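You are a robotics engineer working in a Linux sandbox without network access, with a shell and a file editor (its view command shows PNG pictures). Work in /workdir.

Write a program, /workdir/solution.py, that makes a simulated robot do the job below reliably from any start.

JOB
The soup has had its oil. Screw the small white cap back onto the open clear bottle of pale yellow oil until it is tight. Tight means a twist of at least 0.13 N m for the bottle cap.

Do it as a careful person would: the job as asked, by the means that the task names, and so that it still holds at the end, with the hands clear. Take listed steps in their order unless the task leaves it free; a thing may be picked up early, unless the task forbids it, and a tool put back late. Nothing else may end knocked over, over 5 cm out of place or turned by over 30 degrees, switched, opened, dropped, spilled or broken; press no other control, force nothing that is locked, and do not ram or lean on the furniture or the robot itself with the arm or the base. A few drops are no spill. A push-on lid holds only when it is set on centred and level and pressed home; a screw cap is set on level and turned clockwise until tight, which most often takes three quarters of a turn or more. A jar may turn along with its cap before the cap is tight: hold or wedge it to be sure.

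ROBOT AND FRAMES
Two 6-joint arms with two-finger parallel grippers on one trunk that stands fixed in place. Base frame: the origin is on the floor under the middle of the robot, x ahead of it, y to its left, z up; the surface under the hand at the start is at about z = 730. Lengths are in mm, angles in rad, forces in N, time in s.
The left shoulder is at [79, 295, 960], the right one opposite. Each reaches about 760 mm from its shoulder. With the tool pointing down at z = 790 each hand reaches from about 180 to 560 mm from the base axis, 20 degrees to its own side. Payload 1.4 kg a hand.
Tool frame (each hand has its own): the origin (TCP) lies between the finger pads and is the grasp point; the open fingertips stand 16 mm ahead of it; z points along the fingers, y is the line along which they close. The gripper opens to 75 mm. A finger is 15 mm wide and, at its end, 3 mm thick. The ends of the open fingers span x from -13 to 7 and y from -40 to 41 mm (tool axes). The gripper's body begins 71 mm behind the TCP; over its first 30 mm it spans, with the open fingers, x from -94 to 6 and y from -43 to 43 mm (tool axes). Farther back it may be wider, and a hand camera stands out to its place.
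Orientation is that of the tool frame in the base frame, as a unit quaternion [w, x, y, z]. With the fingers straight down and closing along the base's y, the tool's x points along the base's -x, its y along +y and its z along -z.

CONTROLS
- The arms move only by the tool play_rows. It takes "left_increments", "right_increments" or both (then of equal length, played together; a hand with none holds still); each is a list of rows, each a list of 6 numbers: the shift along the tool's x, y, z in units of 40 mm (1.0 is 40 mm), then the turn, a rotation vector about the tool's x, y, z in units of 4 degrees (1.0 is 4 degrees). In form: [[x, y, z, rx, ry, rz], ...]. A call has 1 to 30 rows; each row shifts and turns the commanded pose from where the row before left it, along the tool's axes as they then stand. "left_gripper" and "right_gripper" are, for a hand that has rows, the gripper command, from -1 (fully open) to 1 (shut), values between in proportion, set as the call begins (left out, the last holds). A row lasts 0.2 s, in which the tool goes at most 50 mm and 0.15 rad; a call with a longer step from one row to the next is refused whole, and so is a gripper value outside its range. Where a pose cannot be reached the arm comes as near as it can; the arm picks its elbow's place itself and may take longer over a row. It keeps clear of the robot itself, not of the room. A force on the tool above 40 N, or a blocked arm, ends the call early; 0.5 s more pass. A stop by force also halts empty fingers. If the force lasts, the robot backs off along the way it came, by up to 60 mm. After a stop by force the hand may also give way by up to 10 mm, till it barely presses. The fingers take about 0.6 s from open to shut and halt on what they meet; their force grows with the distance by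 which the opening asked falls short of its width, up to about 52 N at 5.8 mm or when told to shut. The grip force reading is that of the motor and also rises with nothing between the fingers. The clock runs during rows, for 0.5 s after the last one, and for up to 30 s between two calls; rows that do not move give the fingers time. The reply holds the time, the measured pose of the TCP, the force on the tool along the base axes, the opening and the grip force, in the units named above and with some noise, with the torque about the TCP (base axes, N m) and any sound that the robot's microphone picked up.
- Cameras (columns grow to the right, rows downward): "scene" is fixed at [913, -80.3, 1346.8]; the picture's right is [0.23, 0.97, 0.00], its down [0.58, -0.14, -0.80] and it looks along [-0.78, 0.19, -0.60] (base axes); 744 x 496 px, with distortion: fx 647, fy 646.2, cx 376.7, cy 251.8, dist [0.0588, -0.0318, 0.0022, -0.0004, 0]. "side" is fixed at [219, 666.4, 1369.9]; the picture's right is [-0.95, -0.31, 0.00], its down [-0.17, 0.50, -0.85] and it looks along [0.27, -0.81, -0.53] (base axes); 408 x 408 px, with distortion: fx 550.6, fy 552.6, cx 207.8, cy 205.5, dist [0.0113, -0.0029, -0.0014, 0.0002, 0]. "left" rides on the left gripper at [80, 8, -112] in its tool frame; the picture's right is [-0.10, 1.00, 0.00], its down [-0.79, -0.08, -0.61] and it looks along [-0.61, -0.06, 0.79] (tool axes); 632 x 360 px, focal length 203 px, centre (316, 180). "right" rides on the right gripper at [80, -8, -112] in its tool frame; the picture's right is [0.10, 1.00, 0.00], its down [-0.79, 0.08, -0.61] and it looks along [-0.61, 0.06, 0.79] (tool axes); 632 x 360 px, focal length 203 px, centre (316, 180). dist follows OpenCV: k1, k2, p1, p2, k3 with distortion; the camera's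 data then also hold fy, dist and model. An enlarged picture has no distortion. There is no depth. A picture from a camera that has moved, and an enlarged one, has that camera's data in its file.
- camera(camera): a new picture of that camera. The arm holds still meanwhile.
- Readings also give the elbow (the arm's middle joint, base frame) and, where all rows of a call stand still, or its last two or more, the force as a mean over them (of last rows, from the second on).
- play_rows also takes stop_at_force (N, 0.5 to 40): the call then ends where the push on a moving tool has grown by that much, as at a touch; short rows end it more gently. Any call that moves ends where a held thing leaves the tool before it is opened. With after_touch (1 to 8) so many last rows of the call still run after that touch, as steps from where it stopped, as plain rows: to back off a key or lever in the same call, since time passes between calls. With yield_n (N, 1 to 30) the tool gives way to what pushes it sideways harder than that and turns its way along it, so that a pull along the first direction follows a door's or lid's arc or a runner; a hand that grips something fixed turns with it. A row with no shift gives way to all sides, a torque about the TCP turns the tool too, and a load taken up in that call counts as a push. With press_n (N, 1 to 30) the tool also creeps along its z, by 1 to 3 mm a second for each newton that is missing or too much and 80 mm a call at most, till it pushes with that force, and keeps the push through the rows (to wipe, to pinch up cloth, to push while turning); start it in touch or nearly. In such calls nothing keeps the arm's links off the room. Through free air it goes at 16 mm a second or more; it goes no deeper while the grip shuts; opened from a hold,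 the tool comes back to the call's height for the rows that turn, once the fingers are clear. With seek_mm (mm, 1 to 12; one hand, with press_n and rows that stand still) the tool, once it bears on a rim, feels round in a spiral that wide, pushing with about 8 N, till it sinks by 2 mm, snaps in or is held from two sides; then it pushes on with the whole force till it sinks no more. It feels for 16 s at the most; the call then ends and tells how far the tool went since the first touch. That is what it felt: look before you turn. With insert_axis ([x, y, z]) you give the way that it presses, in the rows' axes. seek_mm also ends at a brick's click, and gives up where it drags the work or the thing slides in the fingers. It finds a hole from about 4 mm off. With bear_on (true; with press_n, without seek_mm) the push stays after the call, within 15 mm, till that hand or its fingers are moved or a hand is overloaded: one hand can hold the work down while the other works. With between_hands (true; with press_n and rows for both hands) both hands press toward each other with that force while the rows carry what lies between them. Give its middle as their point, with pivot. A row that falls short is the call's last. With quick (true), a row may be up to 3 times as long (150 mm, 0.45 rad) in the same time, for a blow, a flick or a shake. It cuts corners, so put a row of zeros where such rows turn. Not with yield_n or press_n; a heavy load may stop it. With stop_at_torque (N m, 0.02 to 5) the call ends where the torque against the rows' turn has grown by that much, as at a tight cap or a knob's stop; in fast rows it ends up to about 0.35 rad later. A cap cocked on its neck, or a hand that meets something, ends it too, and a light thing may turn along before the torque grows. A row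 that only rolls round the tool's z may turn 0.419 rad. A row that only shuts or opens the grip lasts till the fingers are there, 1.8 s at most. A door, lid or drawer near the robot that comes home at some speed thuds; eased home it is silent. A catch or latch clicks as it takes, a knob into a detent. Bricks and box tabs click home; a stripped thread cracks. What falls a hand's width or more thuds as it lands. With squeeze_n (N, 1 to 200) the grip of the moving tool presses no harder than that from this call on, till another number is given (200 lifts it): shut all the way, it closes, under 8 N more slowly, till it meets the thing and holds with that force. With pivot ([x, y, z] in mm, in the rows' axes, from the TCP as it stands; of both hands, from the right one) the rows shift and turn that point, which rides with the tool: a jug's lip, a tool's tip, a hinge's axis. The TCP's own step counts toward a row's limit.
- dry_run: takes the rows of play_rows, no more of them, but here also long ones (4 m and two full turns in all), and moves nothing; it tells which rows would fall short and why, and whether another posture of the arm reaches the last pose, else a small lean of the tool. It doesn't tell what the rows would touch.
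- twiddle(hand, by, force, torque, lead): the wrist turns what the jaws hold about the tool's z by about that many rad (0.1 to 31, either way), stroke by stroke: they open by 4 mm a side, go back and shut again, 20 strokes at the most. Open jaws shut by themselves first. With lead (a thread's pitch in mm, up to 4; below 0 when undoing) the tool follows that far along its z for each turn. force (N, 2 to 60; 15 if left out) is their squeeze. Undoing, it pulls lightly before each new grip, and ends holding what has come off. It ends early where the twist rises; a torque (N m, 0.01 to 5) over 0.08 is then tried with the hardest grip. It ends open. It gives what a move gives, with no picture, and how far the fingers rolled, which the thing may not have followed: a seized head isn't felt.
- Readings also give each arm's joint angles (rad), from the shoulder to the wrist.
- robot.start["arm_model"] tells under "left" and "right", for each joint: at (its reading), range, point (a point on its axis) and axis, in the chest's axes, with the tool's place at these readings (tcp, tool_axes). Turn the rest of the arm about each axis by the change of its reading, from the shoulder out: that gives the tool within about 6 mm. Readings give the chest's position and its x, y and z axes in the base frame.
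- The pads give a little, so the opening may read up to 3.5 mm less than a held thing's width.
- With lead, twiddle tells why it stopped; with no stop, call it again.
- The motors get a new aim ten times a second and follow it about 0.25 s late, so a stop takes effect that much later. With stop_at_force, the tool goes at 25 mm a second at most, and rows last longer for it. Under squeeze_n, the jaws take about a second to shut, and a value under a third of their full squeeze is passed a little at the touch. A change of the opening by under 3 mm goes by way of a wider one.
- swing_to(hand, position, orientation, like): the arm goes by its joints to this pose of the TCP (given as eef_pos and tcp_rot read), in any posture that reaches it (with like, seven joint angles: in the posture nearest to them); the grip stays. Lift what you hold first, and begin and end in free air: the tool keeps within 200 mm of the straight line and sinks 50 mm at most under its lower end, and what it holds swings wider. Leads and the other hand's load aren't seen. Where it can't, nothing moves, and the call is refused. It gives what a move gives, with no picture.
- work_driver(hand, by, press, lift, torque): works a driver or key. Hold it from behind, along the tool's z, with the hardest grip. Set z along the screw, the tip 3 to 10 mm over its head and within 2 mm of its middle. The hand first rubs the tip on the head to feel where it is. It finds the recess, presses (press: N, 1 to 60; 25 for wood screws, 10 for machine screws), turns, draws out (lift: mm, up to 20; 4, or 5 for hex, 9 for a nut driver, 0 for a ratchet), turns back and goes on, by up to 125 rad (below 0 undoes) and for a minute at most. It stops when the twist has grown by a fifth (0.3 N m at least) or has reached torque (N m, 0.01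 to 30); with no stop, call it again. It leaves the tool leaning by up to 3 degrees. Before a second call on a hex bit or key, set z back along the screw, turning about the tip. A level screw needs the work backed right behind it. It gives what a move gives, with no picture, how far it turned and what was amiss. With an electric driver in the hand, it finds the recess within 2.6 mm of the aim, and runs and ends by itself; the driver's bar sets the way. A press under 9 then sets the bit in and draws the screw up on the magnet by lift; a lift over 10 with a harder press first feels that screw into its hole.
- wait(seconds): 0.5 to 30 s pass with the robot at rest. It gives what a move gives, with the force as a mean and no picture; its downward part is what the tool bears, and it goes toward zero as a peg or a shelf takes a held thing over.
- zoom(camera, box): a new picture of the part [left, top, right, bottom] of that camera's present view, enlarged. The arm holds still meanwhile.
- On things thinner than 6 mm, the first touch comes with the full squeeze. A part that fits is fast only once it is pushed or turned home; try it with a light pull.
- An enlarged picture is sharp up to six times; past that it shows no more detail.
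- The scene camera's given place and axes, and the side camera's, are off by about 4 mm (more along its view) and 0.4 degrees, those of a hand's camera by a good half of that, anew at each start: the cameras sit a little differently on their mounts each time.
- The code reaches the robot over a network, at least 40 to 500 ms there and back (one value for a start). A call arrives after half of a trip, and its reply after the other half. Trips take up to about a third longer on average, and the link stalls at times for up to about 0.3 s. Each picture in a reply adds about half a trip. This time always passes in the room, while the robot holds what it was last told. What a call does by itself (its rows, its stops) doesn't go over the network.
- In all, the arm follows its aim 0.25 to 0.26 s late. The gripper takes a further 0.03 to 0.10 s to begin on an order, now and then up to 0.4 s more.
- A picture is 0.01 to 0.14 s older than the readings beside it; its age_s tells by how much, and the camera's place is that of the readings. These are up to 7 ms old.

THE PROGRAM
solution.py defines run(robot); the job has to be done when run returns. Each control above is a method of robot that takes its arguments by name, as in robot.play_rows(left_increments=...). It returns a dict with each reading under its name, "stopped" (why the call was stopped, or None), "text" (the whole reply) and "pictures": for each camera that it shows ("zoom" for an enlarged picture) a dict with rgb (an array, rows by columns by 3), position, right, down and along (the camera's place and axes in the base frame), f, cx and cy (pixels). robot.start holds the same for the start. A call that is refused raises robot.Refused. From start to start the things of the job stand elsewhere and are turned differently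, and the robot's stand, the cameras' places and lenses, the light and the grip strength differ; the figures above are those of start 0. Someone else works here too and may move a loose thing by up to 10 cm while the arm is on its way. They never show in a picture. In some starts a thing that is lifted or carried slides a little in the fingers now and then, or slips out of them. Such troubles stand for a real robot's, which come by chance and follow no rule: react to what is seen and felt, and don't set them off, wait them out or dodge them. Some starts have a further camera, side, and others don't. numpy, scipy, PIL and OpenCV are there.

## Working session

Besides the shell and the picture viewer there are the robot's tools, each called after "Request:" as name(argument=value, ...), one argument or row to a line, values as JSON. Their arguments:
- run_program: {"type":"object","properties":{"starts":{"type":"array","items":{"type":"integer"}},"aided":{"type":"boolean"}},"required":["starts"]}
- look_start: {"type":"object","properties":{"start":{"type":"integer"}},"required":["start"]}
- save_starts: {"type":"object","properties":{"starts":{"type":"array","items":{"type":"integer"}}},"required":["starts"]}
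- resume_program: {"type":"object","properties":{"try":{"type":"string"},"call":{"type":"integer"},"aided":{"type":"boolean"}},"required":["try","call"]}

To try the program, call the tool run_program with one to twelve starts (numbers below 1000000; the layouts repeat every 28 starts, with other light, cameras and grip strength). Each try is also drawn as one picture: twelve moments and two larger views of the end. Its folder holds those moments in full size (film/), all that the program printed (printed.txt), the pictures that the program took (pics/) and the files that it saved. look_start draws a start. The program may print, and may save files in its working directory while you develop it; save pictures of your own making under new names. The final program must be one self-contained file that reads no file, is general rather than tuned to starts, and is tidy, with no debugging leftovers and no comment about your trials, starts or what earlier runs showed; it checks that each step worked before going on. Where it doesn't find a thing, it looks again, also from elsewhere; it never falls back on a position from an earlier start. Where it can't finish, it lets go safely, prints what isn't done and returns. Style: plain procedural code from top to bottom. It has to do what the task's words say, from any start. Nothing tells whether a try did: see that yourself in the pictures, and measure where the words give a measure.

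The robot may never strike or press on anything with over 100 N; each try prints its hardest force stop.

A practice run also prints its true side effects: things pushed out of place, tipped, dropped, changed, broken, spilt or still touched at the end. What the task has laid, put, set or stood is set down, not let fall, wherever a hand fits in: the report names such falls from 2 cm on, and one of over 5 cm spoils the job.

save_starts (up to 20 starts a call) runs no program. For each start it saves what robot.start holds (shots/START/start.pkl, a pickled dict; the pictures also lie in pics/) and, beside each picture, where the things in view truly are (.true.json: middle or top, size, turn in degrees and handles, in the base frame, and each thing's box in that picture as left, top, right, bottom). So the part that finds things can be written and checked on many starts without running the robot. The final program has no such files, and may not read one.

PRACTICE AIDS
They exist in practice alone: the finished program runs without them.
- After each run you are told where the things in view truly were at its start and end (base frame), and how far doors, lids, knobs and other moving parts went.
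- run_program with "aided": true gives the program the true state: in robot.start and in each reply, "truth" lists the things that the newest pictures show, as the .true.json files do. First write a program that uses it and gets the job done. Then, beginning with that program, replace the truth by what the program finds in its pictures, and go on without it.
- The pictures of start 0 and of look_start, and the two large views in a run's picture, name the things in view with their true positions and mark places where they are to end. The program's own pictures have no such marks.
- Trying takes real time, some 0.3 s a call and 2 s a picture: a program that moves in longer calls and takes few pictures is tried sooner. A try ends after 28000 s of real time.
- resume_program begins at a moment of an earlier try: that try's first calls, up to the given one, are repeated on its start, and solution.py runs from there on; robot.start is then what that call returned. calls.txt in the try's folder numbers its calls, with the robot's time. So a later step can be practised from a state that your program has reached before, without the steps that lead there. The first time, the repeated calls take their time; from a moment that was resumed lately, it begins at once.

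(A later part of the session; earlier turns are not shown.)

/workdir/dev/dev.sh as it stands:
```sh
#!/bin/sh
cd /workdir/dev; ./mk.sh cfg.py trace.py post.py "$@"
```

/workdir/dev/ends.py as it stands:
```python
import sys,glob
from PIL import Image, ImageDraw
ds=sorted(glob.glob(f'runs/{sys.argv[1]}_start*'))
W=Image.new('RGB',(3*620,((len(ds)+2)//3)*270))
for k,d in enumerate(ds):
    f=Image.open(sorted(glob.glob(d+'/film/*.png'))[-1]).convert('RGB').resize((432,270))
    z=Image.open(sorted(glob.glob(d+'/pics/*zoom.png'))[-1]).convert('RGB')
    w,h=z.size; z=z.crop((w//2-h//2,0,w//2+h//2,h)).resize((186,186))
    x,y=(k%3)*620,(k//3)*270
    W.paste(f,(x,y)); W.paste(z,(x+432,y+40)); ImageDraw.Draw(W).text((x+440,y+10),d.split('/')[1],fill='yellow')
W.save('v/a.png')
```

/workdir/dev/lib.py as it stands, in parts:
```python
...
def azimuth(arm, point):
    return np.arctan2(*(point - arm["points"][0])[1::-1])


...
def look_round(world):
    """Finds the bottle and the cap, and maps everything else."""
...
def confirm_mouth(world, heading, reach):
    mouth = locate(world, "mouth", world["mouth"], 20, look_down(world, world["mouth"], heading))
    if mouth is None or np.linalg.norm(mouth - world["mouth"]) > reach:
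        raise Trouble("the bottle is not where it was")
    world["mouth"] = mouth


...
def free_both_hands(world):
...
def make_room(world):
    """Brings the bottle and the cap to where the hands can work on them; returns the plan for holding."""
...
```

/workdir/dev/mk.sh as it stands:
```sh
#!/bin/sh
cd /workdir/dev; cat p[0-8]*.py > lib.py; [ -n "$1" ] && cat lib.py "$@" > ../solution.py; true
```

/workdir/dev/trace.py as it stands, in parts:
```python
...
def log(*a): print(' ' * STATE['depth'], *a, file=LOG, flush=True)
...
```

Request:
run_program(
  starts=[408991,315659,171183],
)

```text
start 408991: the program ran to its end; ended at 391 s after 239 calls; force stops 0; side effects: none; picture: runs/065_start408991/film.png
truly, at the start (base frame, mm): almond oil bottle middle [478.0, 30.0, 802.0], turned 7.0 degrees; marrow piece middle [411.0, -191.0, 825.0], turned 90.0 degrees; green pepper piece middle [439.0, -152.0, 824.0], turned 90.0 degrees; cabbage piece middle [455.0, -124.0, 825.0], turned 90.0 degrees; onion piece middle [454.0, -136.0, 825.0], turned 90.0 degrees; tomato piece middle [434.0, -195.0, 821.0], turned 90.0 degrees; marrow piece middle [450.0, -173.0, 823.0], turned 90.0 degrees; onion piece middle [471.0, -105.0, 823.0], turned 90.0 degrees; cabbage piece middle [468.0, -150.0, 825.0], turned 90.0 degrees; onion piece middle [478.0, -130.0, 823.0], turned 90.0 degrees; salt shaker middle [360.0, 370.0, 774.0], turned 100.0 degrees; bottle cap middle [402.0, -306.0, 867.0], turned 87.0 degrees; marrow piece middle [486.0, -160.0, 825.0], turned 90.0 degrees; marrow piece middle [448.0, -231.0, 824.0], turned 90.0 degrees; marrow piece middle [508.0, -92.0, 825.0], turned 90.0 degrees; tomato piece middle [478.0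, -193.0, 820.0], turned 90.0 degrees
truly, at the end (base frame, mm): almond oil bottle middle [468.0, 43.0, 802.0], turned 7.0 degrees; bottle cap middle [402.0, -306.0, 867.0], turned 87.0 degrees; olive oil bottle middle [403.0, -306.0, 804.0], turned 87.0 degrees; salt shaker middle [360.0, 370.0, 774.0], turned 100.0 degrees; marrow piece middle [448.0, -231.0, 824.0], turned 90.0 degrees; tomato piece middle [434.0, -195.0, 821.0], turned 90.0 degrees; onion piece middle [476.0, -228.0, 823.0], turned 90.0 degrees; marrow piece middle [500.0, -246.0, 822.0], turned 90.0 degrees; pepper shaker middle [350.0, 450.0, 774.0], turned 70.0 degrees; marrow piece middle [450.0, -173.0, 823.0], turned 90.0 degrees; tomato piece middle [478.0, -193.0, 820.0], turned 90.0 degrees; green pepper piece middle [439.0, -152.0, 824.0], turned 90.0 degrees; tomato piece middle [517.0, -197.0, 824.0], turned 90.0 degrees; cabbage piece middle [468.0, -150.0, 825.0], turned 90.0 degrees; marrow piece middle [486.0, -160.0, 825.0], turned 90.0 degrees; onion piece middle [454.0, -136.0, 825.0], turned 90.0 degrees
Trouble: the bottle does not come down to the table
The cap is on and tight: 0.43 N m after 280 degrees.

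start 315659: the program ran to its end; ended at 541 s after 262 calls; force stops 0; side effects: none; picture: runs/065_start315659/film.png
truly, at the start (base frame, mm): almond oil bottle middle [550.0, 93.0, 802.0], turned -41.0 degrees; marrow piece middle [511.0, -141.0, 825.0], turned 90.0 degrees; green pepper piece middle [539.0, -102.0, 824.0], turned 90.0 degrees; tomato piece middle [534.0, -144.0, 821.0], turned 90.0 degrees; bottle cap middle [503.0, -255.0, 867.0], turned 87.0 degrees; salt shaker middle [460.0, 420.0, 774.0], turned 100.0 degrees; cabbage piece middle [555.0, -74.0, 825.0], turned 90.0 degrees; marrow piece middle [550.0, -123.0, 823.0], turned 90.0 degrees; cabbage piece middle [568.0, -100.0, 825.0], turned 90.0 degrees; marrow piece middle [548.0, -181.0, 824.0], turned 90.0 degrees; onion piece middle [571.0, -55.0, 823.0], turned 90.0 degrees; onion piece middle [578.0, -80.0, 823.0], turned 90.0 degrees; marrow piece middle [586.0, -110.0, 825.0], turned 90.0 degrees; olive oil bottle middle [503.0, -255.0, 804.0], turned 87.0 degrees; tomato piece middle [578.0, -142.0, 820.0], turned 90.0 degrees; marrow piece middle [566.0, -201.0, 825.0], turned 90.0 degrees
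truly, at the end (base frame, mm): almond oil bottle middle [541.0, 109.0, 802.0], turned -46.0 degrees; bottle cap middle [503.0, -255.0, 867.0], turned 87.0 degrees; salt shaker middle [460.0, 420.0, 774.0], turned 100.0 degrees; olive oil bottle middle [503.0, -255.0, 804.0], turned 87.0 degrees; bottle cap middle [541.0, 109.0, 870.0], turned -103.0 degrees; pepper shaker middle [450.0, 500.0, 774.0], turned 70.0 degrees; marrow piece middle [511.0, -141.0, 825.0], turned 90.0 degrees; marrow piece middle [548.0, -181.0, 824.0], turned 90.0 degrees; marrow piece middle [566.0, -201.0, 825.0], turned 90.0 degrees; tomato piece middle [534.0, -144.0, 821.0], turned 90.0 degrees; onion piece middle [576.0, -178.0, 823.0], turned 90.0 degrees; marrow piece middle [600.0, -196.0, 822.0], turned 90.0 degrees; marrow piece middle [550.0, -123.0, 823.0], turned 90.0 degrees; green pepper piece middle [539.0, -102.0, 824.0], turned 90.0 degrees; cabbage piece middle [605.0, -178.0, 826.0], turned 90.0 degrees; steel ladle middle [555.0, -448.0, 742.0], turned -126.0 degrees
Trouble: the bottle does not come down to the table
Trouble: the bottle does not come down to the table
The cap is on and tight: 0.31 N m after 280 degrees.

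start 171183: the program ran to its end; ended at 436 s after 219 calls; force stops 0; side effects: none; picture: runs/065_start171183/film.png
truly, at the start (base frame, mm): almond oil bottle middle [412.0, 24.0, 805.0], turned 81.0 degrees; marrow piece middle [411.0, -141.0, 825.0], turned 90.0 degrees; green pepper piece middle [439.0, -102.0, 824.0], turned 90.0 degrees; tomato piece middle [434.0, -144.0, 821.0], turned 90.0 degrees; cabbage piece middle [455.0, -74.0, 825.0], turned 90.0 degrees; marrow piece middle [450.0, -123.0, 823.0], turned 90.0 degrees; bottle cap middle [403.0, -255.0, 867.0], turned 87.0 degrees; cabbage piece middle [468.0, -100.0, 825.0], turned 90.0 degrees; green pepper piece middle [470.0, -114.0, 825.0], turned 90.0 degrees; onion piece middle [471.0, -55.0, 823.0], turned 90.0 degrees; marrow piece middle [448.0, -181.0, 824.0], turned 90.0 degrees; onion piece middle [478.0, -80.0, 823.0], turned 90.0 degrees; marrow piece middle [486.0, -110.0, 825.0], turned 90.0 degrees; tomato piece middle [478.0, -142.0, 820.0], turned 90.0 degrees; onion piece middle [476.0, -178.0, 823.0], turned 90.0 degrees; marrow piece middle [466.0, -201.0, 825.0], turned 90.0 degrees
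truly, at the end (base frame, mm): almond oil bottle middle [417.0, 12.0, 805.0], turned 60.0 degrees; bottle cap middle [403.0, -255.0, 867.0], turned 87.0 degrees; olive oil bottle middle [403.0, -255.0, 804.0], turned 87.0 degrees; salt shaker middle [360.0, 420.0, 774.0], turned 100.0 degrees; marrow piece middle [466.0, -201.0, 825.0], turned 90.0 degrees; marrow piece middle [448.0, -181.0, 824.0], turned 90.0 degrees; marrow piece middle [411.0, -141.0, 825.0], turned 90.0 degrees; onion piece middle [476.0, -178.0, 823.0], turned 90.0 degrees; tomato piece middle [434.0, -144.0, 821.0], turned 90.0 degrees; marrow piece middle [500.0, -196.0, 822.0], turned 90.0 degrees; pepper shaker middle [350.0, 500.0, 774.0], turned 70.0 degrees; cabbage piece middle [505.0, -178.0, 826.0], turned 90.0 degrees; steel ladle middle [455.0, -448.0, 742.0], turned -126.0 degrees; cabbage piece middle [506.0, -171.0, 826.0], turned 90.0 degrees; marrow piece middle [450.0, -123.0, 823.0], turned 90.0 degrees; tomato piece middle [478.0, -142.0, 820.0], turned 90.0 degrees
Trouble: the bottle does not come down to the table
The cap is on and tight: 0.39 N m after 292 degrees.
```

```bash
cd /workdir; grep -E 'MODE|forced|TROUBLE|set_down|home offset|loaded off' runs/065_*/log.txt | cut -c1-200; for r in 054_start763346 056_start109845 057_start165502; do echo == $r; grep -B6 -A6 -E 'loaded off \[.* (14\. |8\.4|13\.5)\]' runs/$r/log.txt | cut -c1-160; done; python3 dev/ends.py 065
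```

```text
runs/065_start171183/log.txt:   MODE ['corner']
runs/065_start171183/log.txt:   forced corner
runs/065_start171183/log.txt:    loaded off [-1.6  1.1 11.8] w 21.2
runs/065_start171183/log.txt:    set_down off [-1.3  2.3 13.3] bad []
runs/065_start171183/log.txt:   #33 TROUBLE in carry the bottle does not come down to the table
runs/065_start171183/log.txt:  set_down off [-1.9  0.6 -0.7] bad [array([362.5,  55.7, 870.1])]
runs/065_start171183/log.txt:    set_down off [-0.6 -0.3 -3.9] bad [array([362.5,  55.7, 870.1])]
runs/065_start171183/log.txt:  home offset [  2.2 -10.7   0. ]
runs/065_start171183/log.txt:   set_down off [ 1.  -0.1 -2. ] bad [array([362.5,  55.7, 870.1])]
runs/065_start315659/log.txt:   MODE ['slid']
runs/065_start315659/log.txt:    loaded off [-3.8  0.6 -8.9] w 20.8
runs/065_start315659/log.txt:    loaded off [ 2.  -2.1  7.2] w 20.8
runs/065_start315659/log.txt:    set_down off [ 4.9 -2.5  9.1] bad []
runs/065_start315659/log.txt:   #33 TROUBLE in carry the bottle does not come down to the table
runs/065_start315659/log.txt:  loaded off [-0.3  0.8  9.2] w 20.8
runs/065_start315659/log.txt:  set_down off [ 4.7 -1.6  7.9] bad []
runs/065_start315659/log.txt:    loaded off [-2.4  1.3 -5.7] w 20.7
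runs/065_start315659/log.txt:    set_down off [-3.8  0.6 -1.4] bad []
runs/065_start315659/log.txt:    set_down off [ 1.8 -2.7 -1.2] bad []
runs/065_start315659/log.txt:  home offset [-3.4 12.7  0. ]
runs/065_start315659/log.txt:   loaded off [-3.4  1.2 -5. ] w 24.6
runs/065_start315659/log.txt:   loaded off [-1.9  1.1  8.4] w 24.6
runs/065_start315659/log.txt:   set_down off [-1.4 -0.5 10.2] bad []
runs/065_start315659/log.txt:  #215 TROUBLE in carry the bottle does not come down to the table
runs/065_start315659/log.txt:  loaded off [-0.5 -0.1 -5. ] w 24.5
runs/065_start315659/log.txt:  loaded off [-2.6 -0.2  7.4] w 24.5
runs/065_start315659/log.txt:  set_down off [-2.  -2.3  9.6] bad []
runs/065_start315659/log.txt:  home offset [-3.4 12.7  0. ]
runs/065_start315659/log.txt:   set_down off [-2.3  0.   1.1] bad []
runs/065_start408991/log.txt:   MODE ['rim']
runs/065_start408991/log.txt:    loaded off [-2.4  3.  -5.3] w 20.9
runs/065_start408991/log.txt:    set_down off [-4.7  1.2 -2.4] bad []
runs/065_start408991/log.txt:    set_down off [-0.9 -1.3 -1.5] bad []
runs/065_start408991/log.txt:  forced rim
runs/065_start408991/log.txt:   loaded off [-2.6  0.2 16.8] w 24.6
runs/065_start408991/log.txt:   set_down off [ 0.2  0.7 18.7] bad []
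runs/065_start408991/log.txt:  #187 TROUBLE in carry the bottle does not come down to the table
runs/065_start408991/log.txt:  loaded off [-1.3  1.5 -4.7] w 24.6
runs/065_start408991/log.txt:  set_down off [-2.1  0.9 -1.1] bad [array([477.2,  15.3, 886.9])]
runs/065_start408991/log.txt:  home offset [-6.8 10.7  0. ]
runs/065_start408991/log.txt:   set_down off [-3.6  1.8 -1.7] bad [array([477.2,  15.3, 886.9])]
== 054_start763346
   #14 t=43 take  bottle [347.9 -98.2 874.9] <h-54 t12>
    #19 mouth [347.9 -98.2 875. ] -> [-0.9 -1.9 -1.1] share 0.99
    grip left 10 -> 21.6
    grip left 45 -> 21.1
   take -> [ 347.  -100.1  873.9]
   #26 t=78 carry  [379.2  20.4 856.3]<h-54 t12> 18
    loaded off [-0.8 -0.4 14. ] w 20.4
  bring_bottle_near -> heading=59.99999999999999 stroke=[73.8 13.8]
  #31 t=87 bring_cap_near  heading=59.99999999999999 stroke=[73.8 13.8]
   plan_carry  _ cap [585.5  90.9 745.3] [500.  140.  745.3] -> (<h-22 t24> 18 20)
   #31 t=87 take  cap [585.5  90.9 745.3] <h-22 t24>
    #37 cap [585.5  90.9 744.8] -> [ 0.2 -0.7  0.5] share 0.90
    grip left 22 -> 24.9
== 056_start109845
  #17 mouth [401.    7.1 875. ] -> [-0.  -0.9 -0.9] share 1.00
  grip left 10 -> 21.4
  grip left 45 -> 21.3
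 take -> [401.    6.2 874.1]
 #24 t=69 carry  [400.6  48.7 855.8]<h-41 t0> 18
  loaded off [-2.   1.2 -6.2] w 20.6
  loaded off [-2.6  0.9  8.4] w 20.6
 end 34 83.1 real 192
== 057_start165502
    grip left 10 -> 21.6
    grip left 45 -> 21.1
    grip left 10 -> 21.2
    grip left 45 -> 21.1
   take -> [318.5 -70.7 874.2]
   #36 t=90 carry  [339.5  41.2 858. ]<h-75 t0> 18
    loaded off [-0.7 -1.9 13.5] w 19.9
  bring_bottle_near -> heading=70.0 stroke=[72.1 22.1]
  #41 t=99 bring_cap_near  heading=70.0 stroke=[72.1 22.1]
  #41 t=99 hold_bottle  heading=70.0 stroke=[72.1 22.1]
   #45 mouth [340.  40. 875.] -> [-2.2 -4.3 -0.8] share 1.00
   grip right 10 -> 35.7
   grip right 200 -> 35.2
```

View /workdir/v/a.png

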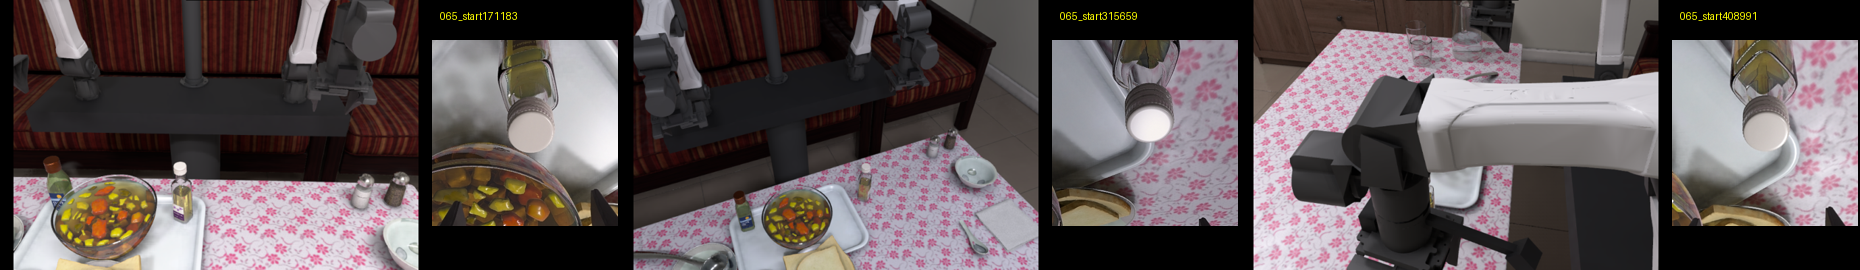

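```bash
cd /workdir; for r in 054_start763346 056_start109845 057_start165502; do echo == $r; ls runs/$r runs/$r/pics | head -70 | tr '\n' ' '; echo; grep -E 'mouth|carry|loaded' runs/$r/log.txt | cut -c1-140; done; cat dev/tray.py | head -30
```

```text
== 054_start763346
runs/054_start763346: bring_bottle_near.pkl calls.txt fetch_cap.pkl film.png hold_bottle.pkl log.txt printed.txt put_bottle_back.pkl seat_cap.pkl solution.py tighten.pkl views.pkl 
  #14 mouth [ 346. -102.  875.] -> [ 1.9  3.8 -0.1] share 0.79
   plan_carry  _ bottle [347.9 -98.2 874.9] [380.   20.  874.9] -> (<h-54 t12> 18 20)
    #19 mouth [347.9 -98.2 875. ] -> [-0.9 -1.9 -1.1] share 0.99
   #26 t=78 carry  [379.2  20.4 856.3]<h-54 t12> 18
    loaded off [-0.8 -0.4 14. ] w 20.4
   plan_carry  _ cap [585.5  90.9 745.3] [500.  140.  745.3] -> (<h-22 t24> 18 20)
   #42 t=108 carry  [496.8 142.  751. ]<h-22 t24> 18
   #52 mouth [380.  20. 875.] -> [-1.  -0.4 -0.8] share 0.96
   #72 mouth [379.   19.6 875. ] -> [ 0.2 -0.9 -0.9] share 1.00
   #99 mouth [379.2  18.7 875. ] -> [-0.4  0.  -0.6] share 0.97
   #162 mouth [378.9  18.7 875. ] -> [-0.9 -2.4 -0. ] share 0.18
  plan_carry  _ bottle [380.5  23.9 877.5] [ 347.  -100.1  877.5] -> (<h59 t0> 18 20)
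  #182 t=351 carry  [346.2 -99.2 868.3]<h59 t0> 18
== 056_start109845
runs/056_start109845: calls.txt film.png log.txt printed.txt solution.py views.pkl 
 #12 mouth [399.   5. 875.] -> [ 2.   2.1 -0.4] share 0.96
  #17 mouth [401.    7.1 875. ] -> [-0.  -0.9 -0.9] share 1.00
 #24 t=69 carry  [400.6  48.7 855.8]<h-41 t0> 18
  loaded off [-2.   1.2 -6.2] w 20.6
  loaded off [-2.6  0.9  8.4] w 20.6
== 057_start165502
runs/057_start165502: bring_bottle_near.pkl calls.txt fetch_cap.pkl film.png hold_bottle.pkl log.txt printed.txt put_bottle_back.pkl seat_cap.pkl solution.py tighten.pkl views.pkl 
  #14 mouth [321. -72. 875.] -> [-2.1  3.  -0.2] share 0.81
   plan_carry  _ bottle [318.9 -69.  874.8] [340.   40.  874.8] -> (<h-75 t0> 18 20)
    #19 mouth [318.9 -69.  875. ] -> [-0.4 -1.7 -0.8] share 0.97
   #36 t=90 carry  [339.5  41.2 858. ]<h-75 t0> 18
    loaded off [-0.7 -1.9 13.5] w 19.9
   #45 mouth [340.  40. 875.] -> [-2.2 -4.3 -0.8] share 1.00
   #65 mouth [337.8  35.7 875. ] -> [-1.7 -0.4 -0.7] share 1.00
   #88 mouth [336.   35.3 875. ] -> [-1.1 -0.5 -0.8] share 1.00
   #153 mouth [334.9  34.7 875. ] -> [-4.4 -5.9 -0. ] share 0.19
  plan_carry  _ bottle [333.6  36.1 877.4] [318.5 -70.7 877.4] -> (<h-14 t0> 18 20)
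  #172 t=320 carry  [315.4 -69.4 868.4]<h-14 t1> 18
import os, glob, pickle, numpy as np
OL={0:(403,-305),1:(453,-305),2:(453,-255),3:(453,-305),4:(453,-305),5:(403,-305),6:(453,-305),7:(403,-355),8:(403,-355),9:(453,-305),10:(453,-305),11:(403,-305),12:(453,-255),13:(453,-305),14:(453,-255),15:(503,-255),16:(453,-255),17:(403,-255),18:(453,-255),19:(403,-255),21:(403,-355),22:(403,-305),23:(403,-305),24:(453,-255),25:(453,-305),26:(453,-305),27:(453,-305)}
ON={2,7,19,21,25,26}
def sd(L,P):
    "signed distance to the tray's outer rim"
    o=np.array(OL[L]); lo,hi=o+[-44,-48],o+[200,316 if L in ON else YC]
    q=np.abs(np.asarray(P)[...,:2]-(lo+hi)/2)-(hi-lo)/2+35
    return np.linalg.norm(np.maximum(q,0),axis=-1)+np.minimum(q.max(-1),0)-35
YC=316
def sets(L=None):
    fs=sorted(glob.glob('/tmp/sets/*.pkl'),key=lambda f:(int(f.split('start')[1][:-4])%28,f))
    return [f for f in fs if L is None or int(f.split('start')[1][:-4])%28 in L]ls: cannot access 'runs/054_start763346/pics': No such file or directory
ls: cannot access 'runs/056_start109845/pics': No such file or directory
ls: cannot access 'runs/057_start165502/pics': No such file or directory
```

```bash
cd /workdir/dev; cat cfg.py; tail -30 trace.py; cat > e27.py <<'EOF'

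def close_bottle(world):
    free_both_hands(world)
    look_round(world)
    make_room(world)
    confirm_mouth(world, azimuth(world['left'], world['mouth']), 10)
    log('mouth', world['mouth'])
    world.update(twist=0, turned=0); world.pop('home', None)
def confirm_closed(world): pass
EOF
./dev.sh e27.py
```

```text
ENTER = ['close_bottle', 'hold_bottle', 'make_room', 'take', 'carry', 'fetch_cap', 'seat_cap', 'tighten', 'put_bottle_back', 'cap_on_bottle', 'confirm_closed']
LEAVE = ['plan_carry', 'cap_in_hand', 'try_on_neck']
STASH = ['make_room', 'hold_bottle', 'fetch_cap', 'seat_cap', 'tighten', 'put_bottle_back']
def watch(name, after):
    f = globals()[name]
    def g(*a, **k):
        r = f(*a, **k); after(r, *a, **k); return r
    globals()[name] = g
for n in ENTER: traced(n, True)
for n in LEAVE: traced(n)
def _m(tag):
    def after(r, view, guess, *a, **k): keep(tag, dict(view, guess=guess, found=r[0], share=r[1])); log(f'#{STATE["robot"].n} {tag} {guess} -> {r[0] - guess} share {r[1]:.2f}')
    return after
watch('measure_cap', _m('cap')); watch('measure_screwed_cap', lambda r, v, g, *a: log('screwed', r[0] - g, 'share', round(r[1], 2))); watch('measure_mouth', _m('mouth'))
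SIGHTS = {k: (*v[:2], globals()[v[2].__name__], *v[3:]) for k, v in SIGHTS.items()}
watch('make_world', lambda r, *a: STATE.update(world=r))
watch('map_table', lambda r, views: (SAVED.append(('map', dict(tops=r[0].copy(), table=r[1]))), [keep('over', v) for v in views]))
watch('survey', lambda r, w, n, p: r['matches'] < 40 and len(w['views']) > 1 and log('few matches', n, r['matches']))
watch('grip', lambda r, w, arm, o, s=200: o == 0 and s != 28 and log('grip', arm['hand'], s, '->', r))
watch('settle', lambda r, w, arm, g, within=1.4: np.linalg.norm(gap(true_pose(arm), g)[:3]) > within and log('settle left', gap(true_pose(arm), g)[:3]))
_run = run
def run(robot):
    STATE['robot'] = Spy(robot); t = time.time()
    try: (globals().get('job') or _run)(STATE['robot'])
    except Exception: log(traceback.format_exc()[-500:]); print('CRASH', traceback.format_exc()[-150:])
    log('end', STATE['robot'].n, STATE['robot'].t, 'real', round(time.time() - t))
    pickle.dump(SAVED, open('views.pkl', 'wb'))
def stash(w, name, **extra):
    pickle.dump(({k: v for k, v in w.items() if k != 'robot'}, extra), open(name + '.pkl', 'wb'))
def unstash(robot, path):
    import glob
    d, extra = pickle.load(open(sorted(glob.glob('/workdir/runs/' + path))[-1], 'rb')); d['robot'] = robot; [d[h].setdefault('aim in doubt', False) for h in ('left', 'right')]; STATE['world'] = d
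    return d, extra
```

Request:
run_program(
  starts=[763346,165502],
)

```text
start 763346: the program ran to its end; ended at 184 s after 95 calls; force stops 0; side effects: none; picture: runs/066_start763346/film.png
truly, at the start (base frame, mm): almond oil bottle middle [350.0, -102.0, 802.0], turned 93.0 degrees; marrow piece middle [461.0, -191.0, 825.0], turned 90.0 degrees; green pepper piece middle [489.0, -152.0, 824.0], turned 90.0 degrees; bottle cap middle [453.0, -305.0, 867.0], turned 87.0 degrees; tomato piece middle [484.0, -194.0, 821.0], turned 90.0 degrees; marrow piece middle [500.0, -173.0, 823.0], turned 90.0 degrees; cabbage piece middle [505.0, -124.0, 825.0], turned 90.0 degrees; cabbage piece middle [518.0, -150.0, 825.0], turned 90.0 degrees; marrow piece middle [498.0, -231.0, 824.0], turned 90.0 degrees; green pepper piece middle [520.0, -164.0, 825.0], turned 90.0 degrees; onion piece middle [521.0, -105.0, 823.0], turned 90.0 degrees; onion piece middle [528.0, -130.0, 823.0], turned 90.0 degrees; tomato piece middle [528.0, -192.0, 820.0], turned 90.0 degrees; marrow piece middle [536.0, -160.0, 825.0], turned 90.0 degrees; marrow piece middle [516.0, -251.0, 825.0], turned 90.0 degrees; onion piece middle [526.0, -228.0, 823.0], turned 90.0 degrees
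truly, at the end (base frame, mm): almond oil bottle middle [383.0, 37.0, 802.0], turned 92.0 degrees; bottle cap middle [453.0, -305.0, 867.0], turned 87.0 degrees; salt shaker middle [410.0, 370.0, 774.0], turned 100.0 degrees; olive oil bottle middle [453.0, -305.0, 804.0], turned 87.0 degrees; marrow piece middle [461.0, -191.0, 825.0], turned 90.0 degrees; pepper shaker middle [400.0, 450.0, 774.0], turned 70.0 degrees; marrow piece middle [498.0, -231.0, 824.0], turned 90.0 degrees; marrow piece middle [516.0, -251.0, 825.0], turned 90.0 degrees; tomato piece middle [484.0, -194.0, 821.0], turned 90.0 degrees; onion piece middle [526.0, -228.0, 823.0], turned 90.0 degrees; marrow piece middle [500.0, -173.0, 823.0], turned 90.0 degrees; marrow piece middle [550.0, -246.0, 822.0], turned 90.0 degrees; green pepper piece middle [489.0, -152.0, 824.0], turned 90.0 degrees; cabbage piece middle [555.0, -228.0, 826.0], turned 90.0 degrees; tomato piece middle [528.0, -192.0, 820.0], turned 90.0 degrees; cabbage piece middle [556.0, -221.0, 826.0], turned 90.0 degrees
Trouble: the bottle does not come down to the table
The cap is on and tight: 0.00 N m after 0 degrees.

start 165502: the program ran to its end; ended at 76 s after 37 calls; force stops 0; side effects: none; picture: runs/066_start165502/film.png
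truly, at the start (base frame, mm): almond oil bottle middle [318.0, -73.0, 802.0], turned -105.0 degrees; marrow piece middle [411.0, -191.0, 825.0], turned 90.0 degrees; bottle cap middle [403.0, -305.0, 867.0], turned 87.0 degrees; green pepper piece middle [439.0, -152.0, 824.0], turned 90.0 degrees; tomato piece middle [434.0, -194.0, 821.0], turned 90.0 degrees; marrow piece middle [450.0, -173.0, 823.0], turned 90.0 degrees; cabbage piece middle [455.0, -124.0, 825.0], turned 90.0 degrees; marrow piece middle [448.0, -231.0, 824.0], turned 90.0 degrees; cabbage piece middle [468.0, -150.0, 825.0], turned 90.0 degrees; green pepper piece middle [470.0, -164.0, 825.0], turned 90.0 degrees; onion piece middle [478.0, -130.0, 823.0], turned 90.0 degrees; onion piece middle [471.0, -105.0, 823.0], turned 90.0 degrees; tomato piece middle [478.0, -192.0, 820.0], turned 90.0 degrees; marrow piece middle [486.0, -160.0, 825.0], turned 90.0 degrees; marrow piece middle [466.0, -251.0, 825.0], turned 90.0 degrees; onion piece middle [476.0, -228.0, 823.0], turned 90.0 degrees
truly, at the end (base frame, mm): almond oil bottle middle [340.0, 34.0, 802.0], turned -106.0 degrees; bottle cap middle [403.0, -305.0, 867.0], turned 87.0 degrees; olive oil bottle middle [403.0, -305.0, 804.0], turned 87.0 degrees; salt shaker middle [360.0, 370.0, 774.0], turned 100.0 degrees; marrow piece middle [448.0, -231.0, 824.0], turned 90.0 degrees; marrow piece middle [466.0, -251.0, 825.0], turned 90.0 degrees; marrow piece middle [411.0, -191.0, 825.0], turned 90.0 degrees; tomato piece middle [434.0, -194.0, 821.0], turned 90.0 degrees; onion piece middle [476.0, -228.0, 823.0], turned 90.0 degrees; marrow piece middle [500.0, -246.0, 822.0], turned 90.0 degrees; pepper shaker middle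 [350.0, 450.0, 774.0], turned 70.0 degrees; cabbage piece middle [505.0, -228.0, 826.0], turned 90.0 degrees; marrow piece middle [450.0, -173.0, 823.0], turned 90.0 degrees; cabbage piece middle [506.0, -221.0, 826.0], turned 90.0 degrees; tomato piece middle [478.0, -192.0, 820.0], turned 90.0 degrees; green pepper piece middle [439.0, -152.0, 824.0], turned 90.0 degrees
The cap is on and tight: 0.00 N m after 0 degrees.
```

```bash
cd /workdir; grep -E 'TROUBLE|set_down|loaded off|carry|grip' runs/066_*/log.txt | cut -c1-200
```

```text
runs/066_start165502/log.txt:  plan_carry  _ bottle [319.2 -69.5 874.8] [340.   40.  874.8] -> (<h-75 t0> 18 20)
runs/066_start165502/log.txt:   grip left 10 -> 21.3
runs/066_start165502/log.txt:   grip left 45 -> 21.0
runs/066_start165502/log.txt:  #26 t=58 carry  [339.6  42.9 857.1]<h-75 t1> 18
runs/066_start165502/log.txt:   set_down off [-0.9 -0.5 -0.9] bad []
runs/066_start763346/log.txt:  plan_carry  _ bottle [347.5 -98.3 875. ] [380.  20. 875.] -> (<h-54 t12> 18 20)
runs/066_start763346/log.txt:  plan_carry  _ cap [585.7  90.6 745.3] [500.  140.  745.3] -> (<h-22 t24> 18 20)
runs/066_start763346/log.txt:   grip left 10 -> 21.5
runs/066_start763346/log.txt:   grip left 45 -> 21.3
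runs/066_start763346/log.txt:  #28 t=62 carry  [378.1  19.6 856.7]<h-54 t12> 18
runs/066_start763346/log.txt:   loaded off [-1.5  0.5 10.6] w 20.5
runs/066_start763346/log.txt:   set_down off [-1.1  0.7 12.2] bad []
runs/066_start763346/log.txt:  #32 TROUBLE in carry the bottle does not come down to the table
runs/066_start763346/log.txt: #32 t=68 carry  [ 345.  -100.6  856.7]<h-54 t12> 30.21
runs/066_start763346/log.txt:  loaded off [-1.6  0.4 13.9] w 20.5
runs/066_start763346/log.txt:  set_down off [-1.3  1.8 12.7] bad []
runs/066_start763346/log.txt:  plan_carry  _ bottle [344.1 -92.1 874.7] [380.   40.  874.7] -> (<h-54 t12> 18 20)
runs/066_start763346/log.txt:  plan_carry  _ cap [584.7  89.9 745. ] [500. 140. 745.] -> (<h-22 t24> 18 20)
runs/066_start763346/log.txt:   grip left 10 -> 21.6
runs/066_start763346/log.txt:   grip left 45 -> 20.9
runs/066_start763346/log.txt:  #68 t=141 carry  [380.4  40.9 854.3]<h-54 t12> 18
runs/066_start763346/log.txt:   set_down off [ 0.1  0.4 -2.8] bad []
runs/066_start763346/log.txt:   grip left 22 -> 24.8
runs/066_start763346/log.txt:  #84 t=166 carry  [497.1 141.2 749.3]<h-22 t24> 18
runs/066_start763346/log.txt:   set_down off [-0.3  0.8 -1.1] bad []
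```

View /workdir/runs/066_start763346/film.png

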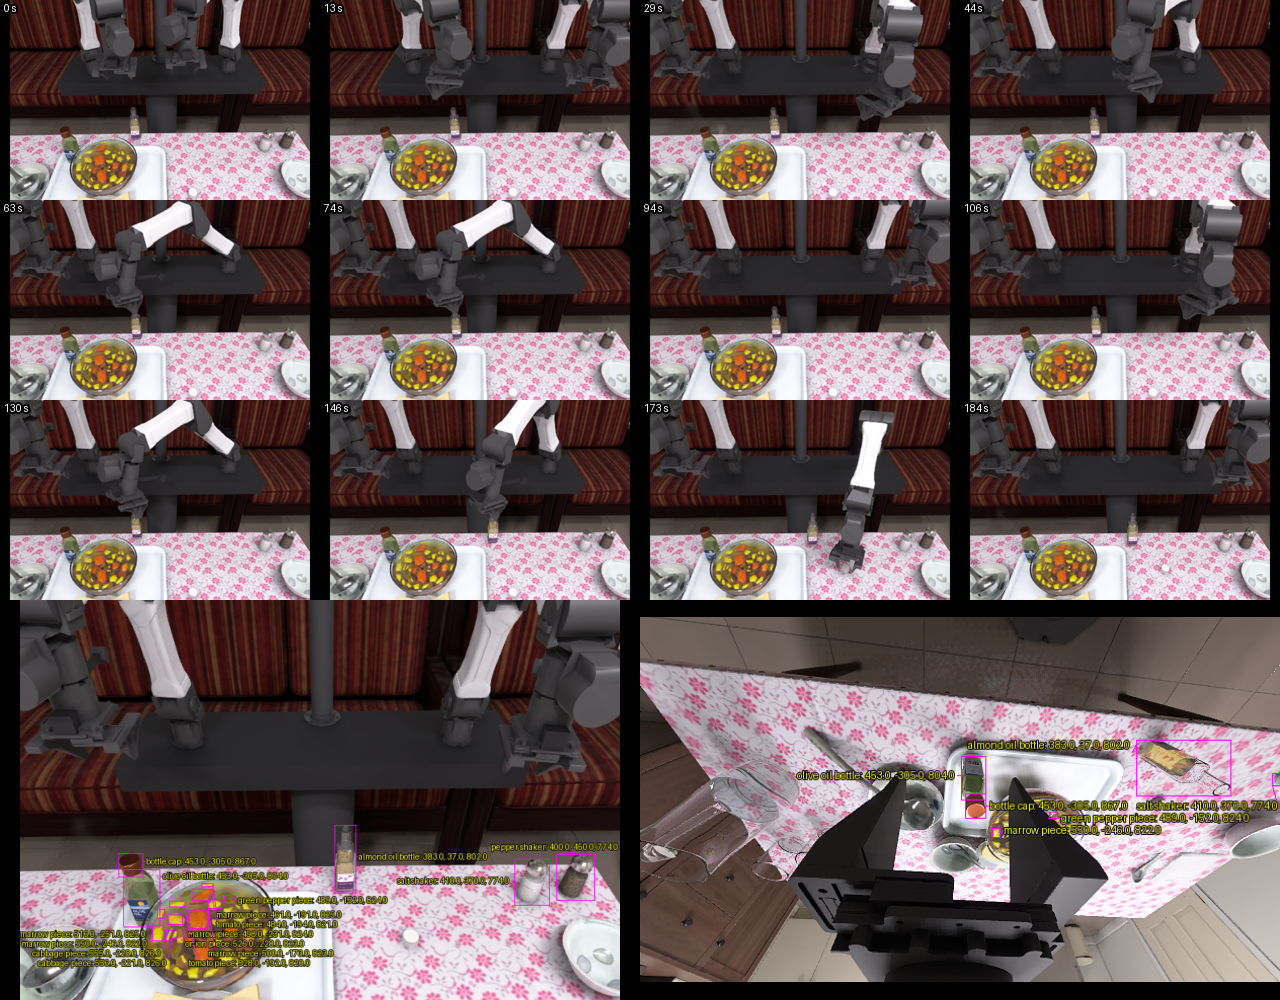

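```bash
cd /workdir/dev; ./mk.sh; cp lib.py ../solution.py; cp lib.py lib_067.bak; cd ..; python3 - <<'EOF'
import ast, re, glob, random
src = open('solution.py').read()
tree = ast.parse(src)
names = [n.name for n in tree.body if isinstance(n, (ast.FunctionDef, ast.ClassDef))]
for n in tree.body:
    if isinstance(n, ast.Assign):
        for t in n.targets:
            names += [e.id for e in ast.walk(t) if isinstance(e, ast.Name)]
print('unused:', [n for n in names if len(re.findall(r'\b%s\b' % n, src)) < 2])
print('long:', [i for i, l in enumerate(src.splitlines()) if len(l) > 120])
print(re.findall(r'.*\b(?:open\(|pickle|truth|log\(\'|TODO|debug).*', src))
used = {int(p.split('start')[1].split('_')[0]) for p in glob.glob('runs/*_start*')} | {int(p.split('/')[1]) for p in glob.glob('shots/*') if p.split('/')[1].isdigit()}
random.seed(671)
out = []
for L in [19, 7, 21, 26, 25, 2, 10, 23, 6, 15, 20, 22]:
    while True:
        s = 28 * random.randrange(20, 35000) + L
        if s not in used: break
    out.append(s)
print(out)
EOF
```

```text
unused: ['run']
long: []
[]
[250479, 702387, 834309, 691038, 613365, 27246, 845050, 39867, 210986, 33167, 466780, 978762]
```

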